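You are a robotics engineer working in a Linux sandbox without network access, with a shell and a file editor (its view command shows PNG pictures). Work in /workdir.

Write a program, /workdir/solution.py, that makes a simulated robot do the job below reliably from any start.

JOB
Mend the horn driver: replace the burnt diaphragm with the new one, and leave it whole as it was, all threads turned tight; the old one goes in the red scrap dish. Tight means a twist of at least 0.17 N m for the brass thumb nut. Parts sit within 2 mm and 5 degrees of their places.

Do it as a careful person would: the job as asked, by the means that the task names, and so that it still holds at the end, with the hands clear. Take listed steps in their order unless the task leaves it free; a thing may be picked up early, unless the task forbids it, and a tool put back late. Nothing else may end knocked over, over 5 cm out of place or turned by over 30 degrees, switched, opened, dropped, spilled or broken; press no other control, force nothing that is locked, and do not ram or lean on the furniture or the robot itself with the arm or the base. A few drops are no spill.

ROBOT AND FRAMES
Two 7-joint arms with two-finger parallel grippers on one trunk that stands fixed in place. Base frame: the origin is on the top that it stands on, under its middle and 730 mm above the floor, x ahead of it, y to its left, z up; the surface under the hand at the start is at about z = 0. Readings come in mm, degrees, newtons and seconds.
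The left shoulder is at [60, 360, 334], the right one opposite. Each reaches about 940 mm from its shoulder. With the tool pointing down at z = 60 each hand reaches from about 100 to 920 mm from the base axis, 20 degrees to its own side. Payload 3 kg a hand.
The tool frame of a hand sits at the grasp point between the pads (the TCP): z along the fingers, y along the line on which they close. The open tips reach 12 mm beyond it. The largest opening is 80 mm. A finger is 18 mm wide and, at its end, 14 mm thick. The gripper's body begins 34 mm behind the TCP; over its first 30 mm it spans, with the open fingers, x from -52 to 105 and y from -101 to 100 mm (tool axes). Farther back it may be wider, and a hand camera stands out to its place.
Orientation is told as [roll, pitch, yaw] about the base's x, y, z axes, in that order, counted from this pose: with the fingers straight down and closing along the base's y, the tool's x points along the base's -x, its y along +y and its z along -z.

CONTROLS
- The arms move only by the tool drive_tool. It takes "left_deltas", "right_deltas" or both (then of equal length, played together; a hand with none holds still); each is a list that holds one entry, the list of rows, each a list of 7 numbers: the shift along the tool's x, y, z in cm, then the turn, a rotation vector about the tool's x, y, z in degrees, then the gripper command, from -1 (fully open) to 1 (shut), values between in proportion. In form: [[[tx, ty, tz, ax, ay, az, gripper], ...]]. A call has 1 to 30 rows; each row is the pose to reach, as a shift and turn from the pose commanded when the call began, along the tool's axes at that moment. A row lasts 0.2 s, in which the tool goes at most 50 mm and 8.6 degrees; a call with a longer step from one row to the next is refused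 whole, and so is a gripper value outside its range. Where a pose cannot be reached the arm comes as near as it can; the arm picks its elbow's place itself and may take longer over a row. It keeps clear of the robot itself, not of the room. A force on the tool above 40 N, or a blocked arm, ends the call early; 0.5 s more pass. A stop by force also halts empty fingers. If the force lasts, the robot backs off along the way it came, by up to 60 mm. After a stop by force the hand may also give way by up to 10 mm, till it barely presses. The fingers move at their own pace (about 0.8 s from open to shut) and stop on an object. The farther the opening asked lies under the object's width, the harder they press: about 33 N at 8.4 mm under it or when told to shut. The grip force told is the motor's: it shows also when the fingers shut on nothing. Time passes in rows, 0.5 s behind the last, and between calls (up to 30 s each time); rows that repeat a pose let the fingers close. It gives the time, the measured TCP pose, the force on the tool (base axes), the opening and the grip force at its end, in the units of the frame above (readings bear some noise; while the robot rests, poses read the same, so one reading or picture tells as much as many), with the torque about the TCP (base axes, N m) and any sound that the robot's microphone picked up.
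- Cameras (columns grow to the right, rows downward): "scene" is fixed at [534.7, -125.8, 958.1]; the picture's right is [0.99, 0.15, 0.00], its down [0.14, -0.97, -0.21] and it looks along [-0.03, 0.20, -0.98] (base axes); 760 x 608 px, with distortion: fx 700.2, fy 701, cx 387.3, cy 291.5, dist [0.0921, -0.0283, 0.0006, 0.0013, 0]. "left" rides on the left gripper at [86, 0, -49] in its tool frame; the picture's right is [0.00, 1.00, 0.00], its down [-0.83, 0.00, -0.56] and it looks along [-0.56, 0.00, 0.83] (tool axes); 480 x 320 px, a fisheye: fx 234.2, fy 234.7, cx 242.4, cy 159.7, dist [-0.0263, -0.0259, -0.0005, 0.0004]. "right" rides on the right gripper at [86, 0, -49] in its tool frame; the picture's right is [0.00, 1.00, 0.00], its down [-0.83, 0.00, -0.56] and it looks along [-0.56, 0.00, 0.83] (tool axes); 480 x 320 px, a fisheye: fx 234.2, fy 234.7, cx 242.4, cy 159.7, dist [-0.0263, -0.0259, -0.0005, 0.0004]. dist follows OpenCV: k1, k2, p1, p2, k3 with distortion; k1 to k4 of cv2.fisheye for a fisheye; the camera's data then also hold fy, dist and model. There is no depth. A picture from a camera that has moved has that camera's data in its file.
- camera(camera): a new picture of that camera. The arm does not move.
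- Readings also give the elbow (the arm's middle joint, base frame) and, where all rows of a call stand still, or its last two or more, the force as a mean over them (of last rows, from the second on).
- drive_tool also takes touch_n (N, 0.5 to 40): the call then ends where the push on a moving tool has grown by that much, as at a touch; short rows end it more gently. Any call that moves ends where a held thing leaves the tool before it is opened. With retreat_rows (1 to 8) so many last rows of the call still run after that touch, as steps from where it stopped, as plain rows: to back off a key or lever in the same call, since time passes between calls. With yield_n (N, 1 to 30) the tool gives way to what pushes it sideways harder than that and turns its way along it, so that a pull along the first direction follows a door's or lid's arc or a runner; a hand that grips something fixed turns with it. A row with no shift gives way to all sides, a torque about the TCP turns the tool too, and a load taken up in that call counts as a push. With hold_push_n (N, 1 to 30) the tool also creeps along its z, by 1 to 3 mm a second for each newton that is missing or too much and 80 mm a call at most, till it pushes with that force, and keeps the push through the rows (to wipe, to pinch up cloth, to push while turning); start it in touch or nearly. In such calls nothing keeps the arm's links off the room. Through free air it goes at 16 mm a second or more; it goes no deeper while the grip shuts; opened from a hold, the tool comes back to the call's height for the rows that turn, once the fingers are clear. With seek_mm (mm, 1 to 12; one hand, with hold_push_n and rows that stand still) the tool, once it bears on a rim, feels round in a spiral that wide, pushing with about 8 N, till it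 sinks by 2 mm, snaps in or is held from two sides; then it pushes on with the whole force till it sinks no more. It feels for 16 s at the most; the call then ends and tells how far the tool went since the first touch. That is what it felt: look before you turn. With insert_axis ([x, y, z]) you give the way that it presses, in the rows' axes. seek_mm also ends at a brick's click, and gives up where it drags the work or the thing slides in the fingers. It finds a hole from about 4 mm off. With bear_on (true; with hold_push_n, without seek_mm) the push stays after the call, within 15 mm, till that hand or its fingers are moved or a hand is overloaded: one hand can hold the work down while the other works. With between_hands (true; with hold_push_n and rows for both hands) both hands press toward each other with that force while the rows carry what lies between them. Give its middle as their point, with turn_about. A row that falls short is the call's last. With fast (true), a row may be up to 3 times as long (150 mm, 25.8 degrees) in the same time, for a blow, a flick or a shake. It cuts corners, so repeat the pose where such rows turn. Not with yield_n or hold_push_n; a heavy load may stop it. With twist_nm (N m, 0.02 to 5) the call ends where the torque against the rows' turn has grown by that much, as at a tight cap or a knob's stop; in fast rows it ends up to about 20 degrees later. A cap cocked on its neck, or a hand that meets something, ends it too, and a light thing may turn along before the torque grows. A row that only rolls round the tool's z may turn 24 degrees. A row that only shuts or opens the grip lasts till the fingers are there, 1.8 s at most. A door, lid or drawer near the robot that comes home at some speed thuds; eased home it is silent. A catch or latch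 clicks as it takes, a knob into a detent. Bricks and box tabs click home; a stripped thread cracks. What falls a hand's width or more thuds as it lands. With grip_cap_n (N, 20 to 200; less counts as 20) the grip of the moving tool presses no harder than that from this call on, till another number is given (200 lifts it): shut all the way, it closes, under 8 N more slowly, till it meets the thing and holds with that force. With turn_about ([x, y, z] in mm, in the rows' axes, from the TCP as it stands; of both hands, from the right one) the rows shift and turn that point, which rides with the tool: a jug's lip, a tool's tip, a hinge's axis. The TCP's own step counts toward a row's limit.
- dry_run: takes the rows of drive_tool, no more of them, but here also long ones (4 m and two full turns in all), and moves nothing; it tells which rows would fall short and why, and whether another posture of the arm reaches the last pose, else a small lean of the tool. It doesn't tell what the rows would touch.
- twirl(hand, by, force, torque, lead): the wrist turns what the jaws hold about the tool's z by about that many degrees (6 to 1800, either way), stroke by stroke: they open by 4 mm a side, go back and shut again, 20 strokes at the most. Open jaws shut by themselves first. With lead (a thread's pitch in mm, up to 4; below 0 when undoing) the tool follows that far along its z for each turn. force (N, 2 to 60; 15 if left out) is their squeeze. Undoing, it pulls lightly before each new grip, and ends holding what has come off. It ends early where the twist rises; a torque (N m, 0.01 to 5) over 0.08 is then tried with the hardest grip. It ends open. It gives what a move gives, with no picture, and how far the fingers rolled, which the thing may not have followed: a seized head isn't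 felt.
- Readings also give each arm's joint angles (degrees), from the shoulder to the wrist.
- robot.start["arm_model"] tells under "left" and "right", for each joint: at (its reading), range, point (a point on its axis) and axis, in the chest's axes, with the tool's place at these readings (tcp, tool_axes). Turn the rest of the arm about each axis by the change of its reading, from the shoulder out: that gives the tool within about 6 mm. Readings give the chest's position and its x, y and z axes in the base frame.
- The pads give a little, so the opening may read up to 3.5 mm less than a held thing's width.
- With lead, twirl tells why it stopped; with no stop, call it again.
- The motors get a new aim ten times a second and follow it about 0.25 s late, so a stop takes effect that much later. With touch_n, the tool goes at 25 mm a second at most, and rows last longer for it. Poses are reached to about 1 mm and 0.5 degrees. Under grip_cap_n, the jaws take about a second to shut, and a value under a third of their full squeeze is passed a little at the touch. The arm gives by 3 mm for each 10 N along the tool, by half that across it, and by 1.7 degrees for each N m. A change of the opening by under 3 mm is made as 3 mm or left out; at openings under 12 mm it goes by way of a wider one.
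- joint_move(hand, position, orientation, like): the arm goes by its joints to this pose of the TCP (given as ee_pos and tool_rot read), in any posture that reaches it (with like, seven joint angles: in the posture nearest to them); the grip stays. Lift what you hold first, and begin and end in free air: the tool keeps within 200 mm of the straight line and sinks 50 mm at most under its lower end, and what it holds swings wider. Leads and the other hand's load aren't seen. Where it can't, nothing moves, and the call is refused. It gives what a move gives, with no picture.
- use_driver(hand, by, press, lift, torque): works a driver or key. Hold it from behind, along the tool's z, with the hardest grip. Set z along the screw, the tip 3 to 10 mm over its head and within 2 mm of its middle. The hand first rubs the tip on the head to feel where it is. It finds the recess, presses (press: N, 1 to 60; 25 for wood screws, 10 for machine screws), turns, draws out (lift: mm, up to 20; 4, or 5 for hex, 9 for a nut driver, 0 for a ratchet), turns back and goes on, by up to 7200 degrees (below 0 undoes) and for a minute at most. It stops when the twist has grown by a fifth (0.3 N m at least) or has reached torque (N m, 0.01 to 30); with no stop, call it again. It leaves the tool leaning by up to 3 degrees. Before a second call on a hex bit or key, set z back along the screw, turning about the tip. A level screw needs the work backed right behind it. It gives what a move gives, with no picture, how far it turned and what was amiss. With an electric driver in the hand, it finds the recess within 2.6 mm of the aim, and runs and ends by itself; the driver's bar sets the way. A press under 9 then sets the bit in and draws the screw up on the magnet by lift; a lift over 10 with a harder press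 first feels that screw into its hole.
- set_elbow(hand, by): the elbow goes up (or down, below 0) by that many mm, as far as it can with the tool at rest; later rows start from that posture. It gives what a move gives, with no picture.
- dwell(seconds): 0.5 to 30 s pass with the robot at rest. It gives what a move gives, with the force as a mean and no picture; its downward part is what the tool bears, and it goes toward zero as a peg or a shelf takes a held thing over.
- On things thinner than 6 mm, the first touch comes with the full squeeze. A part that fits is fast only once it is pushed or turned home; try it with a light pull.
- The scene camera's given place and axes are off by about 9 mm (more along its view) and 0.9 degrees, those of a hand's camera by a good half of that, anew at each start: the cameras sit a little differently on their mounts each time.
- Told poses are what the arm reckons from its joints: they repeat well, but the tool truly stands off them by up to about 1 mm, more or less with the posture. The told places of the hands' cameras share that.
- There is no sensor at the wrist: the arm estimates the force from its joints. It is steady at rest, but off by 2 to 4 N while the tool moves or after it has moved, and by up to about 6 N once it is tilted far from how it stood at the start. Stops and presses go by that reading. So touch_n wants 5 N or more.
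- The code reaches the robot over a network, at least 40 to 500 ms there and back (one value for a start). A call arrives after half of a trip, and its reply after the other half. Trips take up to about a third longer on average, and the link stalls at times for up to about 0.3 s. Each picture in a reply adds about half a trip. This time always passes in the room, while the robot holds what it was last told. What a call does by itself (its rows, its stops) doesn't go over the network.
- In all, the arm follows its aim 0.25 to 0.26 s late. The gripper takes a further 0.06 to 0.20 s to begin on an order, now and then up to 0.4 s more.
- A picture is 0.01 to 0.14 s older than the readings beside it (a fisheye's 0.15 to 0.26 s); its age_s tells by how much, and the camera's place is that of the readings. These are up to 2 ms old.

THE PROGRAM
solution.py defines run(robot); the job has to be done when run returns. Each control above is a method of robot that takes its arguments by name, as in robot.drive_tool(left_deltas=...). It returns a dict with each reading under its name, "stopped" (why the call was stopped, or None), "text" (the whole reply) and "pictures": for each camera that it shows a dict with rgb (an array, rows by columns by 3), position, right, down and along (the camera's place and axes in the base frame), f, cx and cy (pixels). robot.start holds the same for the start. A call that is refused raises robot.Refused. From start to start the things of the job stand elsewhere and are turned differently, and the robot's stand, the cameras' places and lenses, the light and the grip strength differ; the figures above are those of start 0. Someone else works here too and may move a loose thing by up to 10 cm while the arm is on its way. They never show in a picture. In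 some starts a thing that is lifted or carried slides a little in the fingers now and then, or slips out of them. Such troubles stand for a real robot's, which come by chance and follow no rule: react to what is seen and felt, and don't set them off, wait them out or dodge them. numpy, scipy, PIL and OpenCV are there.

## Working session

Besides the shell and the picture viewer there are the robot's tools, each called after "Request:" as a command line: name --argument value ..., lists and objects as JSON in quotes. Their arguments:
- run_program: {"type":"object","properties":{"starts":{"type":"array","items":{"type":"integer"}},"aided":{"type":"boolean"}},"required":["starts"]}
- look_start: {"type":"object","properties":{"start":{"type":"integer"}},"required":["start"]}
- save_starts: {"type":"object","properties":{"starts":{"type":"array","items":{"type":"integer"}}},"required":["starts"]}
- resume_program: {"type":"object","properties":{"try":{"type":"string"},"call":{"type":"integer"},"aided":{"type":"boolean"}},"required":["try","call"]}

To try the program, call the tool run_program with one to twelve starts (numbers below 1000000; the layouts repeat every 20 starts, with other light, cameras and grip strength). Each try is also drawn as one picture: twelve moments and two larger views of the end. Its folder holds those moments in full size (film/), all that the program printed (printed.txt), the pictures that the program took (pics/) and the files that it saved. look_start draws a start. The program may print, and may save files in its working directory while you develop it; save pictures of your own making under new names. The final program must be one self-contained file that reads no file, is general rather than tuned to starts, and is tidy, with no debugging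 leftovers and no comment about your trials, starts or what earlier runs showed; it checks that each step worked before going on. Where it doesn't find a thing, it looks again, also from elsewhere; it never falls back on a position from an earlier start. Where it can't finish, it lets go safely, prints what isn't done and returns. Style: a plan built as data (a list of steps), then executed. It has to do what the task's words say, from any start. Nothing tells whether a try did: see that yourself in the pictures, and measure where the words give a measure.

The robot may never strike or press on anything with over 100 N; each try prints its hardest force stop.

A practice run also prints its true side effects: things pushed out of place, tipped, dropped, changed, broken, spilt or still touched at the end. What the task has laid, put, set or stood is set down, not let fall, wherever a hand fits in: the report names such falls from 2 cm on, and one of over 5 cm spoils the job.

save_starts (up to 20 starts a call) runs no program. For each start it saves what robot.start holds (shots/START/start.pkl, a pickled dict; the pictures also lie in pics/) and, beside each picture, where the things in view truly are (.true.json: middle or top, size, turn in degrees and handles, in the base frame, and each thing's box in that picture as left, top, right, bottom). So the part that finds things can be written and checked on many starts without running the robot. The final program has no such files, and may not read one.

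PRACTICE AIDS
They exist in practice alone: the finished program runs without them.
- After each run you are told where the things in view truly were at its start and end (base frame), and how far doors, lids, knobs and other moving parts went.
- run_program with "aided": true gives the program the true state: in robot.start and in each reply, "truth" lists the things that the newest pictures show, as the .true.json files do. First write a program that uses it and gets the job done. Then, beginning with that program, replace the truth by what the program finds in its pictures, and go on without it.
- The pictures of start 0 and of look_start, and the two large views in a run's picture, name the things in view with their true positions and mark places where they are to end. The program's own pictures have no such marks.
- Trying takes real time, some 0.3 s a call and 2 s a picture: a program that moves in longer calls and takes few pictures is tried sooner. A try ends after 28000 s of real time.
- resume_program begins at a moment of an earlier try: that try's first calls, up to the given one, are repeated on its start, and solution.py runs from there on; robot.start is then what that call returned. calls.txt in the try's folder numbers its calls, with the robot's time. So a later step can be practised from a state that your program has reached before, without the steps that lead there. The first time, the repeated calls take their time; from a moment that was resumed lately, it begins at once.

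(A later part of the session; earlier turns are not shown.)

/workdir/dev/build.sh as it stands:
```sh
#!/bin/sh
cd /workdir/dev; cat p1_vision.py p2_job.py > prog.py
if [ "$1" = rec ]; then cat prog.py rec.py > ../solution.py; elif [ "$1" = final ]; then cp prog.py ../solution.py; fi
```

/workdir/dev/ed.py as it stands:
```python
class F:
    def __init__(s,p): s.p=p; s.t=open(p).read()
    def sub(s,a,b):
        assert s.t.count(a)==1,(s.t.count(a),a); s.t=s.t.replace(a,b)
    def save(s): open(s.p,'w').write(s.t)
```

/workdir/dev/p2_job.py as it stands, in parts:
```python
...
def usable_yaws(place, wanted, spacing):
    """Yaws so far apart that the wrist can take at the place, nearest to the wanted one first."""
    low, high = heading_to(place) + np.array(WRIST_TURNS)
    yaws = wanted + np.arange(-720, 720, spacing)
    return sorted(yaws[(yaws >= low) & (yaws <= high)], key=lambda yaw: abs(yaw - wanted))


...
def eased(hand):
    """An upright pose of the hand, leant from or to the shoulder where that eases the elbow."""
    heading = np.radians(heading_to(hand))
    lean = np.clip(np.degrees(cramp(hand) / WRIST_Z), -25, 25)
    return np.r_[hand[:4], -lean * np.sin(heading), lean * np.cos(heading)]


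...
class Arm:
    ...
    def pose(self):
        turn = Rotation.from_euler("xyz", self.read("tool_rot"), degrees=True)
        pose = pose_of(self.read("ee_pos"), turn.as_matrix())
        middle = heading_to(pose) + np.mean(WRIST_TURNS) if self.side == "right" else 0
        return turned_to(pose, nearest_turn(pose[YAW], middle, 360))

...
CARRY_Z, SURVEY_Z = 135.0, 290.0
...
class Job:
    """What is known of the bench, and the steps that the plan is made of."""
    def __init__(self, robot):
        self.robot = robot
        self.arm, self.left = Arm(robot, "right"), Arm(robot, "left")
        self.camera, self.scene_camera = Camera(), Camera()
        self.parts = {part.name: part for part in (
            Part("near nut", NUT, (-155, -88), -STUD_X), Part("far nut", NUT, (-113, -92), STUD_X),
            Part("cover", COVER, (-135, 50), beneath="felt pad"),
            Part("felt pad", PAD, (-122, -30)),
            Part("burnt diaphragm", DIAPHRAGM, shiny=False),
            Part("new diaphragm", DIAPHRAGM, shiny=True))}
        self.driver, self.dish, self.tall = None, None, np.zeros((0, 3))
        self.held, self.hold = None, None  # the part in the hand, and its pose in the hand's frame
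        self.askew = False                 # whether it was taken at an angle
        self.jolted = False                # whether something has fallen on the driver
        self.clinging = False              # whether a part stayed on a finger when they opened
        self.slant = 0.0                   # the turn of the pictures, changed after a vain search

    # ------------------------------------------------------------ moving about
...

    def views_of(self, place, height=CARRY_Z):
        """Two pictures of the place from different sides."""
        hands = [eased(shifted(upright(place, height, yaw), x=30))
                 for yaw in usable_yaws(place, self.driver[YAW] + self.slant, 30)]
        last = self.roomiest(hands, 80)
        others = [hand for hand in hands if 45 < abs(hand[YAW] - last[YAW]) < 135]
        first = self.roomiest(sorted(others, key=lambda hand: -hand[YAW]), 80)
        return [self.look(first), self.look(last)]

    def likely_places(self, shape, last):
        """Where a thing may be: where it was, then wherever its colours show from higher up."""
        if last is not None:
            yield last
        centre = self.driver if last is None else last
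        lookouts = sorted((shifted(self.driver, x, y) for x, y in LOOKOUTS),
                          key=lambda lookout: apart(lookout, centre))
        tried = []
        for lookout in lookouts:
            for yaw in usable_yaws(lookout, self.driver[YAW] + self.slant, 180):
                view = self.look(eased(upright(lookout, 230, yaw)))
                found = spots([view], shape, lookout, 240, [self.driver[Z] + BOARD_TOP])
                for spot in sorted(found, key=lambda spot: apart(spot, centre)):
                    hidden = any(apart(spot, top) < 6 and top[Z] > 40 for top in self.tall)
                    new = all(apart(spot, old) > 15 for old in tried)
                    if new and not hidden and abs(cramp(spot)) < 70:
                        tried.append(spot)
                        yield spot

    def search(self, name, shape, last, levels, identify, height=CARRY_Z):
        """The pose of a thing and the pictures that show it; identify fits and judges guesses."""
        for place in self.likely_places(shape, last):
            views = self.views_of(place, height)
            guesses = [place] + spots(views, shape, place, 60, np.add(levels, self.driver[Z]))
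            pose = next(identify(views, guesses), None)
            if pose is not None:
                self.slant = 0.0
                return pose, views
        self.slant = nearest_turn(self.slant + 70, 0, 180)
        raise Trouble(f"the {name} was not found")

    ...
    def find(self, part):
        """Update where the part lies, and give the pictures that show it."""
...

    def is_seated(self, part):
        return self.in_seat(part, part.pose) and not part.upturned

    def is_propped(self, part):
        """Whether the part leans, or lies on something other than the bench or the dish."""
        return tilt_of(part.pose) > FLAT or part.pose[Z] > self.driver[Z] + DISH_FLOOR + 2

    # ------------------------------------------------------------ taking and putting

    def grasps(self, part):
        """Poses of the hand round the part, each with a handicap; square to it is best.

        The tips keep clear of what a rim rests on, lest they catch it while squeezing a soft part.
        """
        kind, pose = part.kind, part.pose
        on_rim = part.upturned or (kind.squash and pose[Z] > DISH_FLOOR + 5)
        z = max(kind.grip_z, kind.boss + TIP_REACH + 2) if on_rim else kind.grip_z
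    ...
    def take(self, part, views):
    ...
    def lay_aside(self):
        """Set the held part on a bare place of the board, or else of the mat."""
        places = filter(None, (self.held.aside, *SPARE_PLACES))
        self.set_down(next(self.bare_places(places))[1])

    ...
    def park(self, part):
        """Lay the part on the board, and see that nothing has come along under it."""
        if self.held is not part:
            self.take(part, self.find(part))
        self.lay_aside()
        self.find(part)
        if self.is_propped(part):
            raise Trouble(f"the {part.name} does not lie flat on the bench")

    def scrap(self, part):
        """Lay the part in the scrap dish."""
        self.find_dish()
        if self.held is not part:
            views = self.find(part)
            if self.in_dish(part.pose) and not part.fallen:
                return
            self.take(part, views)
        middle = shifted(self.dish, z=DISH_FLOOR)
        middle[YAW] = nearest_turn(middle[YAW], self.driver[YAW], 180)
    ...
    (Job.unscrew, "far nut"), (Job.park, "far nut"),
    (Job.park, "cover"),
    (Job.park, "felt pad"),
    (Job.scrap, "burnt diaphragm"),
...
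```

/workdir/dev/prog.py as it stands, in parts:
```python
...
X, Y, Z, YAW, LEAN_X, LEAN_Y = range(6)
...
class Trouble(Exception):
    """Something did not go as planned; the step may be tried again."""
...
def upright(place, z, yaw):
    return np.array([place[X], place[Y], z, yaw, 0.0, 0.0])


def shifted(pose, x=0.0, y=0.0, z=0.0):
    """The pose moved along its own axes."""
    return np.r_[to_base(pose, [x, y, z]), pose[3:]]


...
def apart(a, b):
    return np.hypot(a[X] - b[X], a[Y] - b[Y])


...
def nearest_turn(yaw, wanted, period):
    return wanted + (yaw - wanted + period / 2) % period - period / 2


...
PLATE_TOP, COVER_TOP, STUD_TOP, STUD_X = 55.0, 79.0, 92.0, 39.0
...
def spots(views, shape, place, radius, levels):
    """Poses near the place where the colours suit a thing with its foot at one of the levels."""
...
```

View /workdir/pics/s.png

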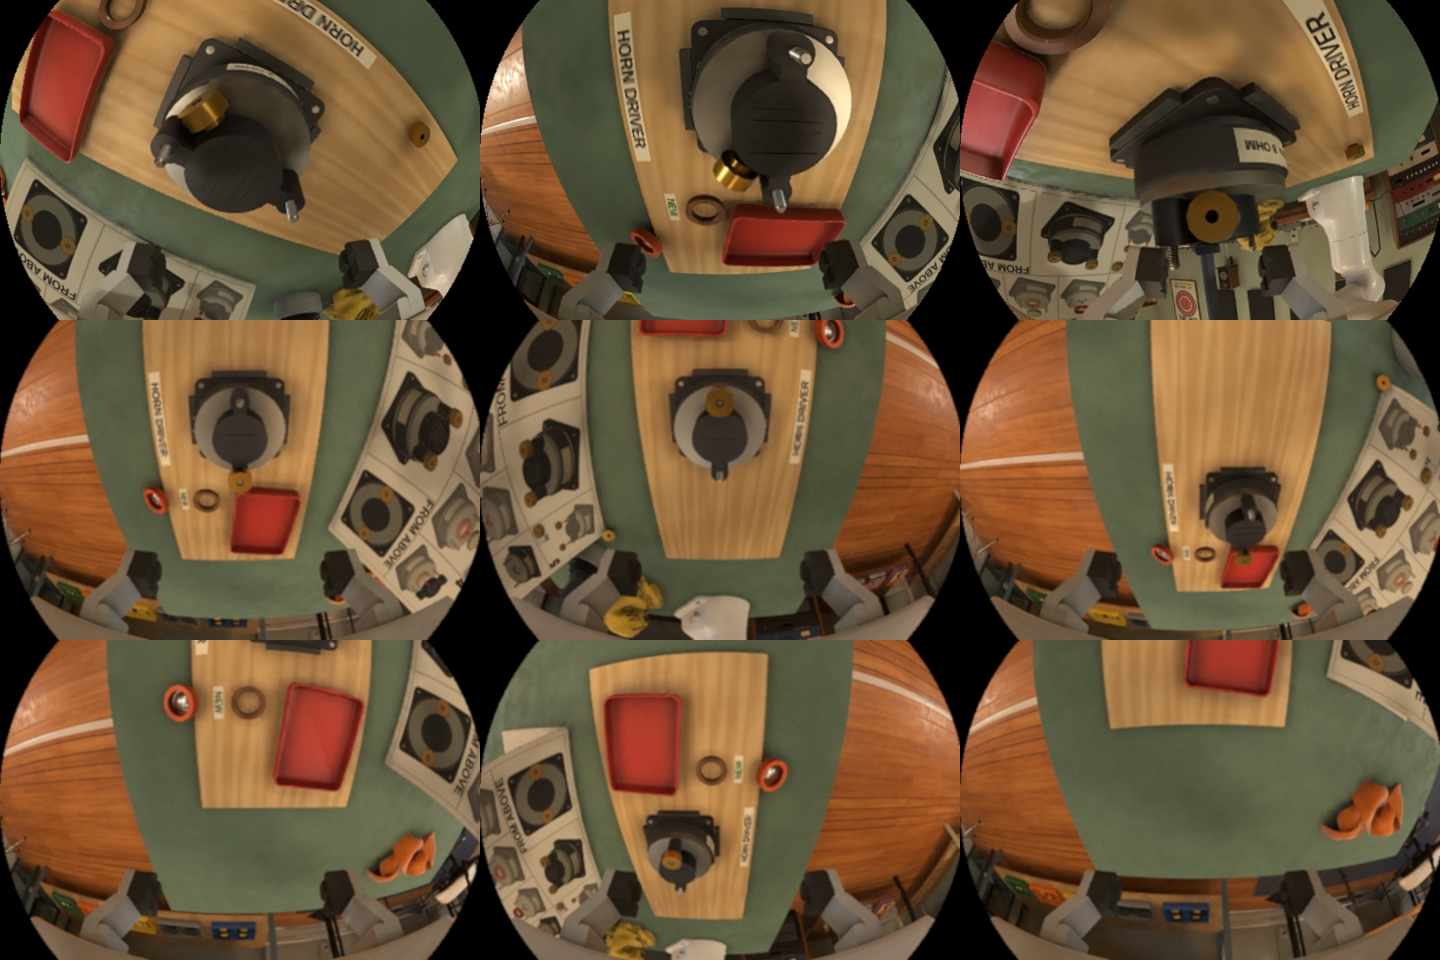

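View /workdir/runs/025_start212/film.png

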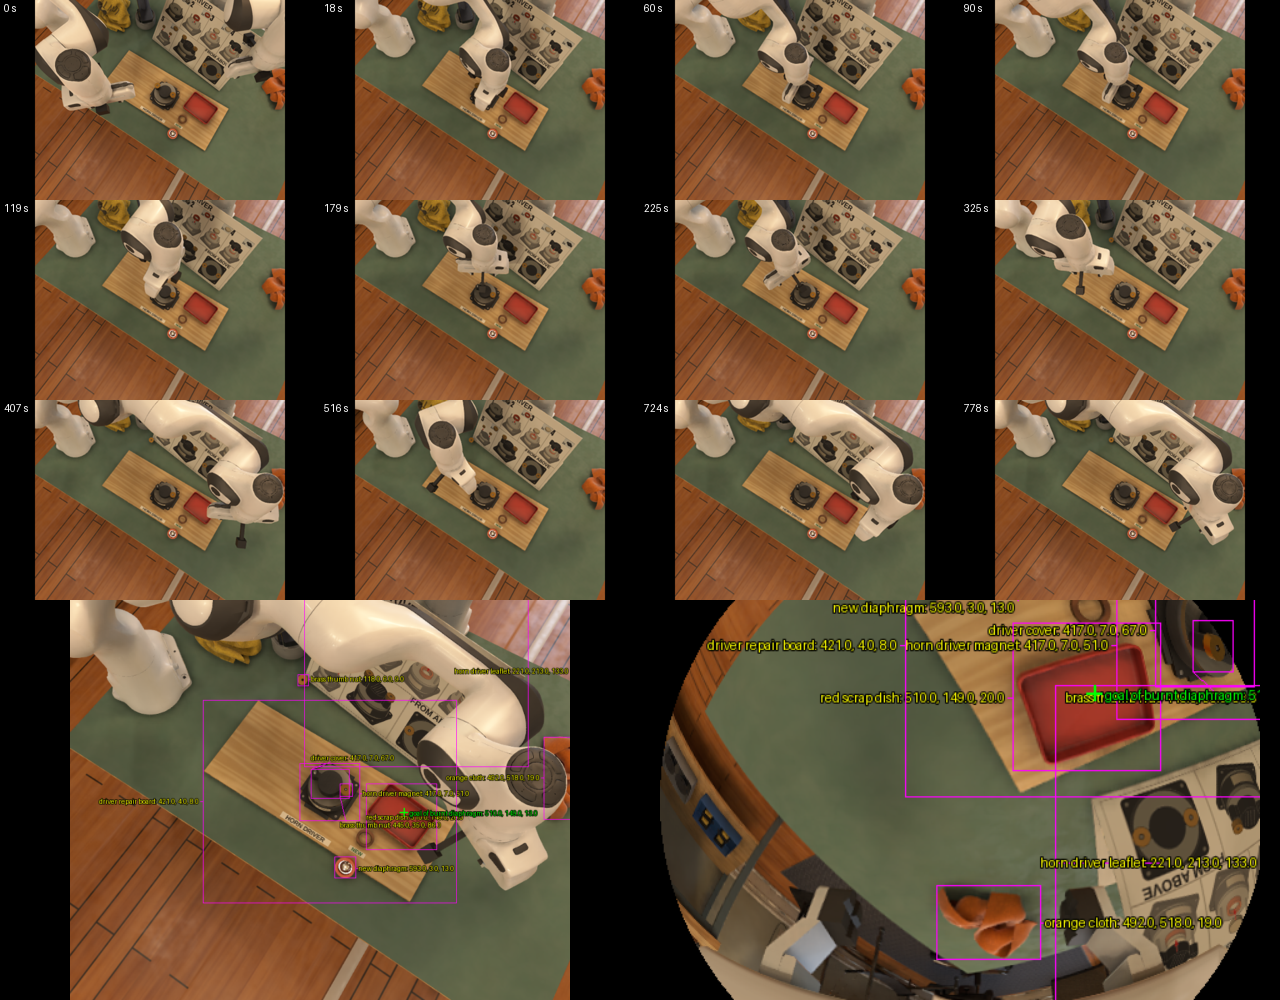

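```bash
cd /workdir/dev; cat > /tmp/e.py <<'E'
from ed import F
j=F('p2_job.py')
j.sub('''        self.slant = 0.0                   # the turn of the pictures, changed after a vain search
''','''        self.misses = 0                    # vain searches in a row; each turns and widens the next
''')
j.sub('''    def views_of(self, place, height=CARRY_Z):
        """Two pictures of the place from different sides."""
        hands = [eased(shifted(upright(place, height, yaw), x=30))
                 for yaw in usable_yaws(place, self.driver[YAW] + self.slant, 30)]
''','''    def viewing_yaws(self, place, spacing):
        return usable_yaws(place, self.driver[YAW] + nearest_turn(70 * self.misses, 0, 180), spacing)

    def views_of(self, place, height=CARRY_Z):
        """Two pictures of the place from different sides."""
        hands = [eased(shifted(upright(place, height, yaw), x=30))
                 for yaw in self.viewing_yaws(place, 30)]
''')
j.sub('''        tried = []
        for lookout in lookouts:
            for yaw in usable_yaws(lookout, self.driver[YAW] + self.slant, 180):
''','''        tried, radius = [], 240 + 30 * self.misses
        for lookout in lookouts:
            for yaw in self.viewing_yaws(lookout, 180):
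''')
j.sub('spots([view], shape, lookout, 240, [self','spots([view], shape, lookout, radius, [self')
j.sub('''                self.slant = 0.0
''','''                self.misses = 0
''')
j.sub('''        self.slant = nearest_turn(self.slant + 70, 0, 180)
''','''        self.misses += 1
''')
j.sub('''        return usable_yaws(place, self.driver[YAW] + nearest_turn(70 * self.misses, 0, 180), spacing)
''','''        slant = nearest_turn(70 * self.misses, 0, 180)
        return usable_yaws(place, self.driver[YAW] + slant, spacing)
''')
j.sub('''    # ------------------------------------------------------------ taking and putting
''','''    def is_wedged(self, part):
        """Whether a fallen part lies so close to the cover that the fingers did not get round."""
        cover = self.parts["cover"]
        return (part.fallen and len(part.tried) > 1 and part is not cover and self.is_seated(cover)
                and apart(part.pose, cover.pose) < 50 and PLATE_TOP - 5 < part.pose[Z] < COVER_TOP - 5)

    # ------------------------------------------------------------ taking and putting
''')
j.sub('''        if self.held is not part:
            self.take(part, self.find(part))
        self.lay_aside()
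        self.find(part)
        if self.is_propped(part):
            raise Trouble(f"the {part.name} does not lie flat on the bench")
''','''        if self.held is not part:
            views = self.find(part)
            if self.is_wedged(part):
                return
            self.take(part, views)
        self.lay_aside()
        self.find(part)
        if self.is_propped(part):
            raise Trouble(f"the {part.name} does not lie flat on the bench")

    def gather(self):
        """Park what has fallen and could not be reached till now."""
        for part in self.parts.values():
            if part.fallen:
                self.park(part)
''')
j.sub('''    (Job.park, "cover"),
''','''    (Job.park, "cover"), (Job.gather,),
''')
j.save()
E
PYTHONPATH=. python3 /tmp/e.py; ./build.sh; awk 'length>100' prog.py; grep -n 'DROP' -A4 ../runs/025_start212/log.txt | cut -c1-100; grep -n 'slant' *.py | grep -v '^prog\|^p2_job'
```

```text
                and apart(part.pose, cover.pose) < 50 and PLATE_TOP - 5 < part.pose[Z] < COVER_TOP - 5)
44:#### DROP near nut [-42.4, -3.8, 134.3]
45-38 t 103.8 park>lay_aside>bare_places>look_before>look>travel>_move 4  [389.5, -40.8, 135.3] [0.1
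46-39 t 105.8 park>lay_aside>bare_places>look_before>look>travel>_move>jaws 1  [389.4, -40.7, 135.3]
47-!!!!! park near nut: the near nut slipped out of the fingers
48-40 t 106.9 recover>jaws 1  [389.4, -40.7, 135.2] [0.1, 0.0, -160.0] F [-0.5, -1.7, 0.5] T [0.09, 
cases.py:24:    j=G.Job.__new__(G.Job); j.driver=c['driver']; j.dish=None; j.held=None; j.slant=0; j.tall=np.zeros((0,3))
t43.py:5:    j=t38.job_at(S,V,k+1); j.slant=0; part=j.parts[name]; part.dropped=dropped
```

```bash
cd /workdir/dev; ls; cat build.sh; wc -l p1_vision.py p2_job.py; awk 'length>100{print FILENAME": "FNR": "$0}' p1_vision.py p2_job.py
```

```text
base.py
build.sh
cal1.py
cal2.py
cal3.py
cases
cases.py
chk.py
chk2.py
chroma.py
col.py
draw.py
e1.py
e2.py
e3.py
e4.py
e5.py
e6.py
ed.py
lg.sh
mkexp.py
mock.py
mounts.pkl
mounts2.pkl
moved.py
p1_v011.bak
p1_v013.bak
p1_v016.bak
p1_v018.bak
p1_v020.bak
p1_v021.bak
p1_v024.bak
p1_vision.py
p2_job.py
p2_v011.bak
p2_v013.bak
p2_v016.bak
p2_v018.bak
p2_v020.bak
p2_v021.bak
p2_v024.bak
pairs.py
pairs_COVER.pkl
pairs_DIAPHRAGM.pkl
pairs_NUT.pkl
pairs_PAD.pkl
pk.py
prog.py
prog_old.py
rec.py
sheet.py
short.sh
snaps.py
stress.py
t1.py
t10.py
t11.py
t2.py
t20.py
t21.py
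t22.py
t23.py
t24.py
t25.py
t26.py
t27.py
t28.py
t29.py
t3.py
t30.py
t31.py
t32.py
t33.py
t34.py
t35.py
t36.py
t37.py
t38.py
t39.py
t4.py
t40.py
t41.py
t42.py
t43.py
t44.py
t46.py
t47.py
t48.py
t49.py
t5.py
t50.py
t51.py
t52.py
t53.py
t6.py
t7.py
t8.py
t9.py
tl.sh
tones.pkl
vis0.py
x1.py
x2.py
x3.py
x4.py
x5.py
#!/bin/sh
cd /workdir/dev; cat p1_vision.py p2_job.py > prog.py
if [ "$1" = rec ]; then cat prog.py rec.py > ../solution.py; elif [ "$1" = final ]; then cp prog.py ../solution.py; fi
  614 p1_vision.py
  914 p2_job.py
 1528 total
p2_job.py: 451:                 and apart(part.pose, cover.pose) < 50 and PLATE_TOP - 5 < part.pose[Z] < COVER_TOP - 5)
```

```bash
cd /workdir/dev; cat p1_vision.py
```

```text
"""Replace the burnt diaphragm of the horn driver.

The right hand does the work, guided by its camera. The left one only helps to
turn over a part that has fallen upside down.

Lengths are in mm, angles in degrees. A pose is [x, y, z, yaw, lean_x, lean_y]:
a place, a turn about the upright axis, then a lean (a rotation vector about the
base's x and y). A part's pose is that of the middle of its foot; the hand's is
that of its grasp point, with x ahead (away from its camera), y along the jaws
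and z up.
"""
from dataclasses import dataclass, replace
from itertools import product

import cv2
import numpy as np
from scipy.optimize import least_squares
from scipy.spatial.transform import Rotation

X, Y, Z, YAW, LEAN_X, LEAN_Y = range(6)
TOOL_AXES = np.diag([-1.0, 1.0, -1.0])


class Trouble(Exception):
    """Something did not go as planned; the step may be tried again."""


# ---------------------------------------------------------------- geometry

def axes_of(pose):
    lean = Rotation.from_rotvec([pose[LEAN_X], pose[LEAN_Y], 0], degrees=True)
    return (lean * Rotation.from_euler("z", pose[YAW], degrees=True)).as_matrix()


def to_base(pose, points):
    return np.asarray(points, float) @ axes_of(pose).T + pose[:3]


def to_local(pose, points):
    return (np.asarray(points, float) - pose[:3]) @ axes_of(pose)


def pose_of(place, axes):
    up = axes[:, Z]
    side = np.hypot(up[X], up[Y]) + 1e-9
    lean = np.array([-up[Y], up[X], 0]) * np.degrees(np.arctan2(side, up[Z])) / side
    level = Rotation.from_rotvec(-lean, degrees=True).as_matrix() @ axes
    return np.r_[place, np.degrees(np.arctan2(level[Y, X], level[X, X])), lean[:2]]


def seen_from(frame, pose):
    """The pose in the frame of another."""
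    return pose_of(to_local(frame, pose[:3]), axes_of(frame).T @ axes_of(pose))


def carried(frame, pose):
    """The pose in the base frame of a thing that has the given one in another frame."""
    result = pose_of(to_base(frame, pose[:3]), axes_of(frame) @ axes_of(pose))
    return turned_to(result, nearest_turn(result[YAW], frame[YAW] + pose[YAW], 360))


def upright(place, z, yaw):
    return np.array([place[X], place[Y], z, yaw, 0.0, 0.0])


def shifted(pose, x=0.0, y=0.0, z=0.0):
    """The pose moved along its own axes."""
    return np.r_[to_base(pose, [x, y, z]), pose[3:]]


def raised(pose, z):
    return np.r_[pose[:2], z, pose[3:]]


def pitched(pose, angle):
    """The pose leant about its own y."""
    return carried(pose, np.array([0, 0, 0, 0, 0, angle], float))


def turned_to(pose, yaw):
    return np.r_[pose[:3], yaw, pose[4:]]


def apart(a, b):
    return np.hypot(a[X] - b[X], a[Y] - b[Y])


def tilt_of(pose):
    return np.hypot(pose[LEAN_X], pose[LEAN_Y])


def nearest_turn(yaw, wanted, period):
    return wanted + (yaw - wanted + period / 2) % period - period / 2


def grid_around(place, radius, step):
    ticks = np.arange(-radius, radius + step / 2, step)
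    return np.stack(np.meshgrid(place[X] + ticks, place[Y] + ticks), -1)


def at_height(grid, z):
    return np.concatenate([grid, np.broadcast_to(z, grid.shape[:-1])[..., None]], -1)


def disc(radius, z, inner=0.0, step=2.0):
    grid = grid_around((0, 0), radius, step)
    distance = np.linalg.norm(grid, axis=-1)
    return at_height(grid[(distance >= inner) & (distance <= radius)], z)


# ---------------------------------------------------------------- the things

# A colour is told by three tones: log(R/G), log(G/B) and log brightness.
WOOD_OVER_MAT = np.array([0.35, 0.20, 0.37])
GREY_TONES = np.array([-0.135, -0.25])
# The span of each tone for each material, counted from the board's wood. Two reds differ
# most in a fourth number: the first tone less the second.
MATERIALS = {
    "wood": ((-0.08, 0.08), (-0.12, 0.15), (-1.0, 1.0)),
    "mat": ((-0.60, -0.26), (-0.45, -0.05), (-1.5, 1.0)),
    "brass": ((-0.10, 0.35), (0.28, 2.00), (-2.0, 1.0)),
    "ring": ((0.27, 0.90), (-0.25, 0.45), (-1.5, 1.0), (0.26, 0.65)),
    "dish": ((0.33, 1.30), (-0.50, 0.08), (-1.8, 1.0), (0.65, 2.00)),
    "felt": ((-0.21, -0.06), (-0.36, -0.14), (-0.6, 1.0)),
    "black": ((-0.28, 0.00), (-0.60, -0.17), (-3.0, -0.6)),
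    "scorched": ((-0.40, 0.60), (-0.60, 0.40), (-4.0, -1.15)),
    "paper": ((-0.22, -0.04), (-0.40, -0.10), (-0.9, 1.0)),
    "grey": ((-0.26, -0.04), (-0.60, -0.15), (-3.0, 1.0)),
}


@dataclass(frozen=True)
class Shape:
    """What a thing looks like, in its own frame."""
    patches: tuple      # rings of colour: material, z, inner and outer radius, weight
    rims: tuple = ()    # round edges: x, y, radius, z, side seen, channel, its sign inside
    solids: tuple = ()  # cylinders that hide edges: x, y, radius, bottom, top
    period: float = 0   # the turn after which it looks the same; 0 if it is round
    least: float = 0.4  # the colour score from which a place is worth a closer look

    @property
    def core(self):
        return replace(self, rims=tuple(rim for rim in self.rims if rim[:2] == (0, 0)), period=0)


@dataclass(frozen=True)
class Kind:
    """A loose part: its looks, how it is held and where it sits in the driver."""
    shape: Shape
    radius: float
    height: float
    grip_z: float          # the grasp point over its foot
    seat_z: float          # its foot over the table when it rests in the driver
    entry_z: float         # its foot where it first meets the driver
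    boss: float = 0.0      # how far the middle of its underside stands out
    squash: float = 0.0    # how far a soft part gives in the grip
    play: float = 0.0      # how far it can lie off the middle of its seat
    top_rims: tuple = ()   # rims to go by on the bench, where shadow swallows its lower edge
    hollow: tuple = ()     # rims that show only when it lies upside down
    underside: tuple = ()  # two rings (radius, z); how much lighter the first is when upside down

    @property
    def middle(self):
        return (self.boss + self.height) / 2

    @property
    def solids(self):
        return self.shape.solids or ((0, 0, self.radius, 0, self.height),)

    def lying_shape(self, upturned):
        rims = self.top_rims or self.shape.rims
        return replace(self.shape, rims=rims + self.hollow if upturned else rims)


BOARD_TOP, BOARD_HALF, BOARD_MIDDLE = 9.0, (275.0, 110.0), (0.0, -5.0)
DISH_FLOOR, DISH_RIM, DISH_HALF = 13.0, 31.0, (47.5, 65.0)
PLATE_TOP, COVER_TOP, STUD_TOP, STUD_X = 55.0, 79.0, 92.0, 39.0
BASE_TOP, BASE_HALF, LEAFLET_TOP = 17.0, 52.0, 265.0
THREAD_PITCH, THREAD_TURNS = 1.0, 6.0
STUDS = (-STUD_X, STUD_X)

MAGNET = Shape(
    patches=(("grey", PLATE_TOP, 25, 44, 0.5), ("wood", BOARD_TOP, 85, 100, 0.5)),
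    rims=((0, 0, 48.1, 54.7, "all", "pale", 1),
          *((x, y, 2.75, 17.5, "all", "light", 1) for x in (-44, 44) for y in (-44, 44))),
    solids=((0, 0, 48, 17, PLATE_TOP), (0, 0, 27, PLATE_TOP, COVER_TOP),
            *((x, 0, 9, PLATE_TOP, COVER_TOP) for x in STUDS),
            *((x, 0, 12, COVER_TOP, 93) for x in STUDS)),
    period=90, least=0.65)
WHOLE_DRIVER = replace(
    MAGNET, period=180,
    rims=(*MAGNET.rims, (0, 0, 26.85, 78.7, "far", "light", -1),
          *((x, 0, 12.2, 93, "far", "yellow", 1) for x in STUDS),
          *((x, 0, 3.25, 93, "all", "light", -1) for x in STUDS)))
DISH = Shape(patches=(("dish", 22, 26, 42, 1.0), ("dish", 22, 88, 98, -1.0)), least=0.5)

NUT = Kind(
    Shape(patches=(("brass", 10, 4, 11, 1.0), ("brass", 10, 19, 25, -1.0)),
          rims=((0, 0, 12.15, 14, "far", "yellow", 1), (0, 0, 3.15, 14, "all", "light", -1),
                (0, 0, 12.0, 3, "near", "yellow", 1)), least=0.3),
    radius=12.2, height=14, grip_z=14, boss=3,
    seat_z=COVER_TOP + THREAD_PITCH * THREAD_TURNS, entry_z=STUD_TOP)
COVER = Kind(
    Shape(patches=(("black", 18, 0, 24, 1.0), ("black", 18, 36, 50, -1.0)),
          rims=((0, 0, 26.8, 24, "far", "drab", 1), (0, 0, 26.8, 0, "near", "drab", 1),
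                *((x, 0, 8.85, 24, "far", "drab", 1) for x in STUDS),
                *((x, 0, 8.85, 0, "near", "drab", 1) for x in STUDS),
                *((x, 0, 3.2, 24, "all", "light", -1) for x in STUDS)),
          solids=((0, 0, 26.8, 0, 24.6),
                  *((x * k, 0, r, 0, 24.6) for x in STUDS for k, r in ((1, 8.8), (0.75, 8.5)))),
          period=180),
    radius=26.8, height=24, grip_z=18, seat_z=PLATE_TOP, entry_z=STUD_TOP,
    hollow=((0, 0, 23.7, 24, "all", "light", -1),), underside=((25, 24), (20, 24), 0.35))
PAD = Kind(
    Shape(patches=(("felt", 9, 0, 17, 1.0), ("felt", 9, 26, 32, -0.6)),
          rims=((0, 0, 20, 12, "far", None, 1), (0, 0, 20, 3, "near", "tint", -1))),
    radius=20.1, height=12, grip_z=15.5, seat_z=63, entry_z=66, boss=3, squash=16, play=2,
    top_rims=((0, 0, 20.1, 12, "all", "pale", 1),), underside=((11, 15), (17, 12), 0.04))
DIAPHRAGM = Kind(
    Shape(patches=(("ring", 13, 13, 21, 1.0), ("ring", 13, 29, 35, -1.0)),
          rims=((0, 0, 22, 17, "far", "warm", 1), (0, 0, 21.5, 6, "near", "warm", 1),
                (0, 0, 15.4, 17, "all", None, 1)), least=0.3),
    radius=22, height=17, grip_z=18.5, seat_z=49, entry_z=PLATE_TOP, boss=6)

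# The hand: how far its tips reach, and the edge of a tip as its camera sees it.
TIP_REACH = 12.0
FINGER_HALF, FINGER_THICK, TIP_EDGE_Z = 9.0, 14.0, -8.9
BODY_X, BODY_HALF, BODY_Z = (-105.0, 52.0), 101.0, 34.0


# ---------------------------------------------------------------- seeing

SEEN, WELL_SEEN = 0.5, 0.75  # the share of an outline that must show; one that leaves no doubt


def sample(image, pixels):
    pixels = pixels.astype(np.float32)
    return cv2.remap(image, pixels[..., 0], pixels[..., 1], cv2.INTER_LINEAR,
                     borderMode=cv2.BORDER_REPLICATE)


class Camera:
    """What has been learnt about a camera: its true seat, and the green mat's colour in it."""

    def __init__(self):
        self.mount = np.zeros(6)
        self.mat = None

    def balance(self, tones):
        """The tones counted from those of the board's wood."""
        some = tones[::3, ::3].reshape(-1, 3)
        if self.mat is None:
            lit = some[some[:, 2] > 3.3]
            green = lit[:, 1] - 2 * lit[:, 0]
            self.mat = np.median(lit[green > np.percentile(green, 85)], axis=0)
        for width in (0.10, 0.07, 0.07):
            alike = np.linalg.norm(some[:, :2] - self.mat[:2], axis=1) < width
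            if alike.mean() > 0.03:
                self.mat = np.median(some[alike], axis=0)
        return (tones - self.mat - WOOD_OVER_MAT).astype(np.float32)


class View:
    """One picture; for the hand's camera, with the hand's pose, opening and load (kind, pose)."""

    def __init__(self, picture, camera, hand=None, opening=0.0, load=None):
        self.picture, self.camera = picture, camera
        self.hand, self.opening, self.load = hand, opening, load
        axes = np.array([picture["right"], picture["down"], picture["along"]], float).T
        self.axes = Rotation.from_matrix(axes).as_matrix()
        self.rgb = cv2.GaussianBlur(picture["rgb"].astype(np.float32), (0, 0), 0.6)
        red, green, blue = np.log(self.rgb + 5).transpose(2, 0, 1)
        light = np.log(self.rgb.mean(2) + 5)
        self.tones = camera.balance(np.dstack([red - green, green - blue, light]))
        tint = np.linalg.norm(self.tones[..., :2] - GREY_TONES, axis=2).astype(np.float32)
        self.channels = {"yellow": green - blue, "warm": red - blue, "light": light,
                         "tint": tint, "pale": light - 4 * tint, "drab": -light - 2 * tint}

    def frame(self):
        mount = self.camera.mount
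        turn = Rotation.from_rotvec(mount[3:], degrees=True).as_matrix()
        return self.picture["position"] + self.axes @ mount[:3], self.axes @ turn

    def project(self, points):
        eye, axes = self.frame()
        x, y, z = np.moveaxis((points - eye) @ axes, -1, 0)
        picture, k = self.picture, self.picture["dist"]
        if picture["model"] == "fisheye":
            side = np.hypot(x, y) + 1e-9
            angle = np.arctan2(side, z)
            gain = angle * np.polyval([k[3], k[2], k[1], k[0], 1], angle ** 2) / side
        else:
            gain = np.polyval([k[4], k[1], k[0], 1], np.minimum((x * x + y * y) / z ** 2, 1)) / z
        return np.stack([picture["cx"] + picture["f"] * gain * x,
                         picture["cy"] + picture["fy"] * gain * y], -1)

    def sees(self, points):
        """Which points lie in the picture and are not behind the fingers or their load."""
        height, width = self.rgb.shape[:2]
        pixels = self.project(points)
        seen = np.all((pixels > 3) & (pixels < (width - 4, height - 4)), -1)
        if self.hand is None:
            return seen
        seen &= np.linalg.norm(pixels - (width / 2, height / 2), axis=-1) < 0.47 * width
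        eye = to_local(self.hand, self.frame()[0])
        rays = to_local(self.hand, points) - eye

        def crossing(x):
            share = (x - eye[X]) / np.maximum(rays[..., X], 1e-6)
            return share < 1, eye[Y] + share * rays[..., Y], eye[Z] + share * rays[..., Z]

        for x in (-FINGER_HALF, FINGER_HALF):
            behind, y, z = crossing(x)
            seen &= ~(behind & (z > TIP_EDGE_Z - 2) & (np.abs(y) > self.opening / 2 - 1))
        seen &= crossing(0.0)[2] < 18
        if self.load is not None:
            kind, pose = self.load
            local, eye = to_local(pose, points).reshape(-1, 3), to_local(pose, self.frame()[0])
            for x, y, radius, bottom, top in kind.solids:
                hidden = blocked(local, eye, (x, y, radius + 2, bottom - 7, top))
                seen &= ~hidden.reshape(seen.shape)
        return seen

    def share_of(self, material, points):
        """How much each point of a grid looks like the material, from 0 to 1."""
        tones = sample(self.tones, self.project(points))
        low, high = np.array(MATERIALS[material]).T
        tones = np.dstack([tones, tones[..., 0] - tones[..., 1]])[..., :len(low)]
        inside = np.minimum(tones - low, high - tones) / (0.06, 0.08, 0.3, 0.08)[:len(low)]
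        return (np.clip(inside + 0.5, 0, 1).prod(-1) * self.sees(points)).astype(np.float32)


def spots(views, shape, place, radius, levels):
    """Poses near the place where the colours suit a thing with its foot at one of the levels."""
    step = 2.0 if radius < 250 else 3.0
    grid = grid_around(place, radius + max(patch[3] for patch in shape.patches), step)
    scores = np.zeros((len(levels), *grid.shape[:2]), np.float32)
    for material, z, inner, outer, weight in shape.patches:
        distance = np.linalg.norm(grid_around((0, 0), step * np.ceil(outer / step), step), axis=-1)
        ring = ((distance >= inner) & (distance <= outer)).astype(np.float32)
        for score, level in zip(scores, levels):
            share = np.mean([view.share_of(material, at_height(grid, level + z))
                             for view in views], axis=0)
            score += weight * cv2.filter2D(share, -1, ring / ring.sum())
    scores[:, np.linalg.norm(grid - place[:2], axis=-1) > radius] = 0
    found = []
    while scores.max() > shape.least and len(found) < 5:
        layer, row, column = np.unravel_index(scores.argmax(), scores.shape)
        found.append(upright(grid[row, column], levels[layer], place[YAW]))
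        scores[:, np.linalg.norm(grid - grid[row, column], axis=-1) < 2 * shape.patches[0][3]] = 0
    return found


def coloured(views, pose, material, z, inner, outer):
    """How much a ring at that height of a thing looks like the material, in the best view."""
    points = to_base(pose, disc(outer, z, inner))[None]
    return max(view.share_of(material, points).sum() / max(view.sees(points).sum(), 20)
               for view in views)


def is_bare(view, pose, material, radius):
    """Whether no blot of another colour shows on the material round the place."""
    grid = grid_around((0, 0), radius, 2.0)
    points = to_base(pose, at_height(grid, 0))
    other = view.sees(points) & (view.share_of(material, points) < 0.1)
    other &= np.linalg.norm(grid, axis=-1) <= radius
    return cv2.blur(other.astype(np.float32), (5, 5)).max() < 0.7


def lighter(views, pose, ring, other):
    """How much lighter one ring (radius, z) on a thing looks than another, as a log."""
    angles = np.linspace(0, 2 * np.pi, 36, endpoint=False)
    points = to_base(pose, [at_height(radius * np.c_[np.cos(angles), np.sin(angles)], z)
                            for radius, z in (ring, other)])
    lights = [sample(view.channels["light"], view.project(points)) for view in views]
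    return np.mean([np.median(first - second) for first, second in lights])


def outline(shape, eye):
    """Points on the rims in sight from the eye, their outward normals and their rims' numbers."""
    rims = []
    for number, (x, y, radius, z, side, _, _) in enumerate(shape.rims):
        angles = np.linspace(0, 2 * np.pi, int(np.clip(2.5 * radius, 20, 90)), endpoint=False)
        normal = np.stack([np.cos(angles), np.sin(angles), 0 * angles], 1)
        point = np.array([x, y, z]) + radius * normal
        near, over = ((eye - point) * normal).sum(1) > 0, eye[Z] > z
        keep = {"near": near == over, "far": near != over, "all": np.full(len(near), over)}[side]
        beside = point + (0, 0, 1) if side == "all" else point + 0.8 * normal
        if abs(eye[Z] - z) < 0.5 * np.linalg.norm(eye):
            normal[:, Z] = {"near": -1, "far": 1, "all": 0}[side]
        rims.append((point, normal, np.full(len(keep), number), beside, keep))
    points, normals, numbers, beside, keep = map(np.concatenate, zip(*rims))
    for solid in shape.solids:
        keep &= ~blocked(beside, eye, solid)
    return points[keep], normals[keep], numbers[keep]


def blocked(points, eye, solid):
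    x, y, radius, bottom, top = solid
    rays, start = eye - points, points[:, :2] - (x, y)
    low, high = np.sort(np.clip([(z - points[:, Z]) / rays[:, Z] for z in (bottom, top)], 0, 1), 0)
    closest = -(start * rays[:, :2]).sum(1) / ((rays[:, :2] ** 2).sum(1) + 1e-9)
    passing = start + np.clip(closest, low, high)[:, None] * rays[:, :2]
    return (np.linalg.norm(passing, axis=1) < radius) & (points[:, Z] < top - 0.5)


class Edges:
    """The edges that a picture shows within reach (in pixels) of where model points should be."""

    def __init__(self, view, pose, points, tangents, normals, cues, reach):
        self.view, self.points = view, points
        pixels = view.project(to_base(pose, points))
        along = view.project(to_base(pose, points + 0.1 * tangents)) - pixels
        along /= np.linalg.norm(along, axis=1)[:, None] + 1e-12
        across = along[:, ::-1] * (1, -1)
        outward = view.project(to_base(pose, points + 0.1 * normals)) - pixels
        across *= np.sign((outward * across).sum(1))[:, None]
        steps = np.arange(-reach - 3, reach + 3.25, 0.5)
        lines = pixels[:, None] + across[:, None] * steps[:, None]

        def profile(image, rows):
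            return sum(sample(image, lines[rows] + k * along[rows, None]) for k in (-1, 0, 1)) / 3

        every = np.arange(len(points))
        slope = np.linalg.norm(np.gradient(profile(view.rgb, every), 0.5, axis=1), axis=2)
        contrast = slope / 60
        for name, image in view.channels.items():
            rows = [row for row in every if cues[row][0] == name]
            if rows:
                values = profile(image, rows) * np.array([[cues[row][1]] for row in rows])
                contrast[rows, 2:-2] = values[:, :-4] - values[:, 4:]
        nearness = np.exp(-0.5 * (steps / (0.8 * reach)) ** 2) * (np.abs(steps) <= reach)
        best = np.clip((contrast * nearness).argmax(1), 6, len(steps) - 7)
        strength = contrast[every, best]
        window = np.arange(-2, 3)
        best = best + slope[every[:, None], best[:, None] + window].argmax(1) - 2
        peak = slope[every[:, None], best[:, None] + window]
        peak = peak - peak.min(1)[:, None] + 1e-6
        self.offsets = steps[best] + 0.5 * (peak @ window) / peak.sum(1)
        self.found, self.across = pixels + across * self.offsets[:, None], across
        self.weights = np.clip(strength / 0.15, 0, 1) * (strength > 0.05)

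    def misfit(self, pose):
        gaps = self.view.project(to_base(pose, self.points)) - self.found
        return (gaps * self.across).sum(1) * self.weights

    def hits(self, within):
        return (np.abs(self.offsets) < within) & (self.weights > 0)


def edges_of(views, shape, pose, reach, pinch=1.0):
    """The edges of a thing in each view that shows some of it; pinch narrows it along its y."""
    result = []
    for view in views:
        points, normals, numbers = outline(shape, to_local(pose, view.frame()[0]))
        tangents = np.cross((0, 0, 1), normals) * (1, pinch, 1)
        points = points * (1, pinch, 1)
        seen = view.sees(to_base(pose, points))
        if seen.any():
            cues = [shape.rims[number][5:] for number in numbers[seen]]
            result.append(
                Edges(view, pose, points[seen], tangents[seen], normals[seen], cues, reach))
    return result


def support(views, shape, pose, within=1.2, pinch=1.0):
    """The share of a thing's outline that shows where the pose puts it, in the poorest view."""
    edges = edges_of(views, shape, pose, within + 1, pinch)
    if len(edges) < len(views):
        return 0.0
    return min(each.hits(within).sum() / max(len(each.points), 30) for each in edges)


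def solve(misfit, count, softness):
    """The change of so many numbers that makes the misfit least, heeding outliers little."""
    return least_squares(lambda change: np.r_[misfit(change), 0.01 * change], np.zeros(count),
                         loss="cauchy", f_scale=softness, max_nfev=12).x


def changed(pose, free, change):
    pose = np.array(pose, float)
    pose[list(free)] += change
    return pose


def fit(views, shape, pose, free, reaches=(5, 3, 2)):
    """The pose that lays the thing's outline on the pictures; only the free numbers change."""
    for reach in reaches:
        edges = edges_of(views, shape, pose, reach)
        if edges:
            pose = changed(pose, free, solve(
                lambda change: np.concatenate(
                    [each.misfit(changed(pose, free, change)) for each in edges]),
                len(free), reach / 4))
    return pose


def fit_roughly(views, shape, pose, radius, rise):
    """The pose moved, by up to radius sideways and rise in height, to the strongest outline."""
    shifts = np.concatenate([disc(radius, z, step=1.5) for z in np.arange(-rise, rise + 1, 3.0)])
    scores = np.zeros(len(shifts))
    for view in views:
        points, normals, numbers = outline(shape, to_local(pose, view.frame()[0]))
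        for number, (*_, channel, sign) in enumerate(shape.rims):
            rows = np.flatnonzero((numbers == number) & view.sees(to_base(pose, points)))[::2]
            if channel and rows.size:
                inside, outside = (
                    sample(view.channels[channel], view.project(
                        to_base(pose, points[rows] + side * normals[rows]) + shifts[:, None]))
                    for side in (-1.3, 1.3))
                scores += np.tanh(sign * (inside - outside) / 0.15).sum(1)
    return np.r_[pose[:3] + shifts[scores.argmax()], pose[3:]]


def fit_middle(views, shape, pose, radius, rise):
    """Fit the place of a thing by the rims round its axis."""
    pose = fit_roughly(views, shape.core, pose, radius, rise)
    return fit(views, shape.core, pose, (X, Y, Z), (3, 2))


def fit_turn(views, shape, pose, radius, rise):
    """Fit a thing that is not round: first its middle, then its turn, then both."""
    pose = fit_middle(views, shape, pose, radius, rise)
    yaws = pose[YAW] + np.arange(-shape.period / 2, shape.period / 2, 3.0)
    pose[YAW] = max(yaws, key=lambda yaw: support(views, shape, turned_to(pose, yaw), 2.5))
    return fit(views, shape, pose, (X, Y, Z, YAW))


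def fit_lying(views, shape, pose, tilts):
    """Fit a loose part, trying the tilts every way; also tell how much of its outline shows."""
    free, core = (X, Y, Z, LEAN_X, LEAN_Y), shape.core
    leans = [pose[4:]] + [tilt * np.array([np.cos(angle), np.sin(angle)]) for tilt in tilts
                          for angle in np.linspace(0, 2 * np.pi, 4 + tilt // 10, endpoint=False)]
    middle = to_base(pose, (0, 0, shape.patches[0][1]))
    fits = []
    for lean in leans:
        guess = shifted(np.r_[middle, pose[YAW], lean], z=-shape.patches[0][1])
        guess = fit(views, core, fit_roughly(views, core, guess, 10, 9), free)
        fits.append((guess, support(views, core, guess)))
        if fits[-1][1] > WELL_SEEN:
            break
    if shape.period:
        poses = [fit(views, shape, fit_turn(views, shape, guess, 3, 3), (*free, YAW))
                 for guess, _ in sorted(fits, key=lambda each: -each[1])[:4]]
        fits = [(each, support(views, shape, each)) for each in poses]
    most = max(share for _, share in fits)
    return next((each, share) for each, share in fits if share > most - 0.03)


def tip_edges(view, reach):
    """The edges of both fingertips, which tie the camera to the hand."""
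    points = np.array([(-FINGER_HALF, side * (view.opening / 2 + y), TIP_EDGE_Z)
                       for side in (-1, 1) for y in np.arange(3.0, 8.5, 0.5)])
    tangents, normals = (np.tile(axis, (len(points), 1)) for axis in ((0, 1, 0), (0, 0, -1)))
    return Edges(view, view.hand, points, tangents, normals, [("light", -1)] * len(points), reach)


def calibrate(views, poses):
    """Learn the hand camera's seat from views of the whole driver, each with its own fit."""
    camera, pose, free = views[0].camera, poses[0], (X, Y, Z, YAW)
    for reach in (None, 5, 3, 2, 2):
        if reach is None:
            edges = [each for view, own in zip(views, poses)
                     for each in edges_of([view], WHOLE_DRIVER, own, 2)]
            tips = []
        else:
            edges = edges_of(views, WHOLE_DRIVER, pose, reach)
            tips = [tip_edges(view, 2 * reach) for view in views]
        mount = camera.mount

        def misfit(change):
            camera.mount = mount + change[4:]
            return np.concatenate([each.misfit(changed(pose, free, change[:4])) for each in edges]
                                  + [each.misfit(each.view.hand) for each in tips]
                                  + [0.05 * camera.mount, [0.3 * (pose[Z] + change[Z])]])

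        change = solve(misfit, 10, (reach or 20) / 4)
        camera.mount, pose = mount + change[4:], changed(pose, free, change[:4])
    return pose


def dish_pose(view, place, level):
    """The dish as a whole red rectangle round the place, with y along its length; or None."""
    step, radius = 2.0, 150.0
    grid = at_height(grid_around(place, radius, step), level + DISH_RIM - 3)
    red = (view.share_of("dish", grid) > 0.4).astype(np.uint8)
    red = cv2.morphologyEx(red, cv2.MORPH_OPEN, np.ones((3, 3)))
    contours, _ = cv2.findContours(red, cv2.RETR_EXTERNAL, cv2.CHAIN_APPROX_SIMPLE)
    if not contours:
        return None
    middle, size, angle = cv2.minAreaRect(max(contours, key=cv2.contourArea))
    if np.abs(np.sort(size) * step - 2 * np.array(DISH_HALF)).max() > 16:
        return None
    return upright(grid[0, 0, :2] + step * np.array(middle), level,
                   angle if size[0] < size[1] else angle + 90)


def tall_things(views, driver):
    """Points on what stands beside the board: the leaflet, which leans back from its foot."""
    step = 6.0
    grid = at_height(grid_around(driver, 450, step), driver[Z])
    paper = np.max([view.share_of("paper", grid) for view in views], axis=0) > 0.5
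    paper = (paper & ~over_board(driver, grid, 25)).astype(np.uint8)
    paper = cv2.morphologyEx(paper, cv2.MORPH_OPEN, np.ones((3, 3)))
    paper = cv2.morphologyEx(paper, cv2.MORPH_CLOSE, np.ones((31, 31)))
    _, blots = cv2.connectedComponents(paper)
    paper *= np.bincount(blots.ravel())[blots] * step ** 2 > 100 ** 2
    depth = step * cv2.distanceTransform(paper, cv2.DIST_L2, 3)
    return at_height(grid[..., :2], np.minimum(2.5 * depth, LEAFLET_TOP))[depth > 0]


def over_board(driver, points, margin=0.0):
    inside = np.abs(to_local(driver, points)[..., :2] - BOARD_MIDDLE) - BOARD_HALF
    return inside.max(-1) < margin
```

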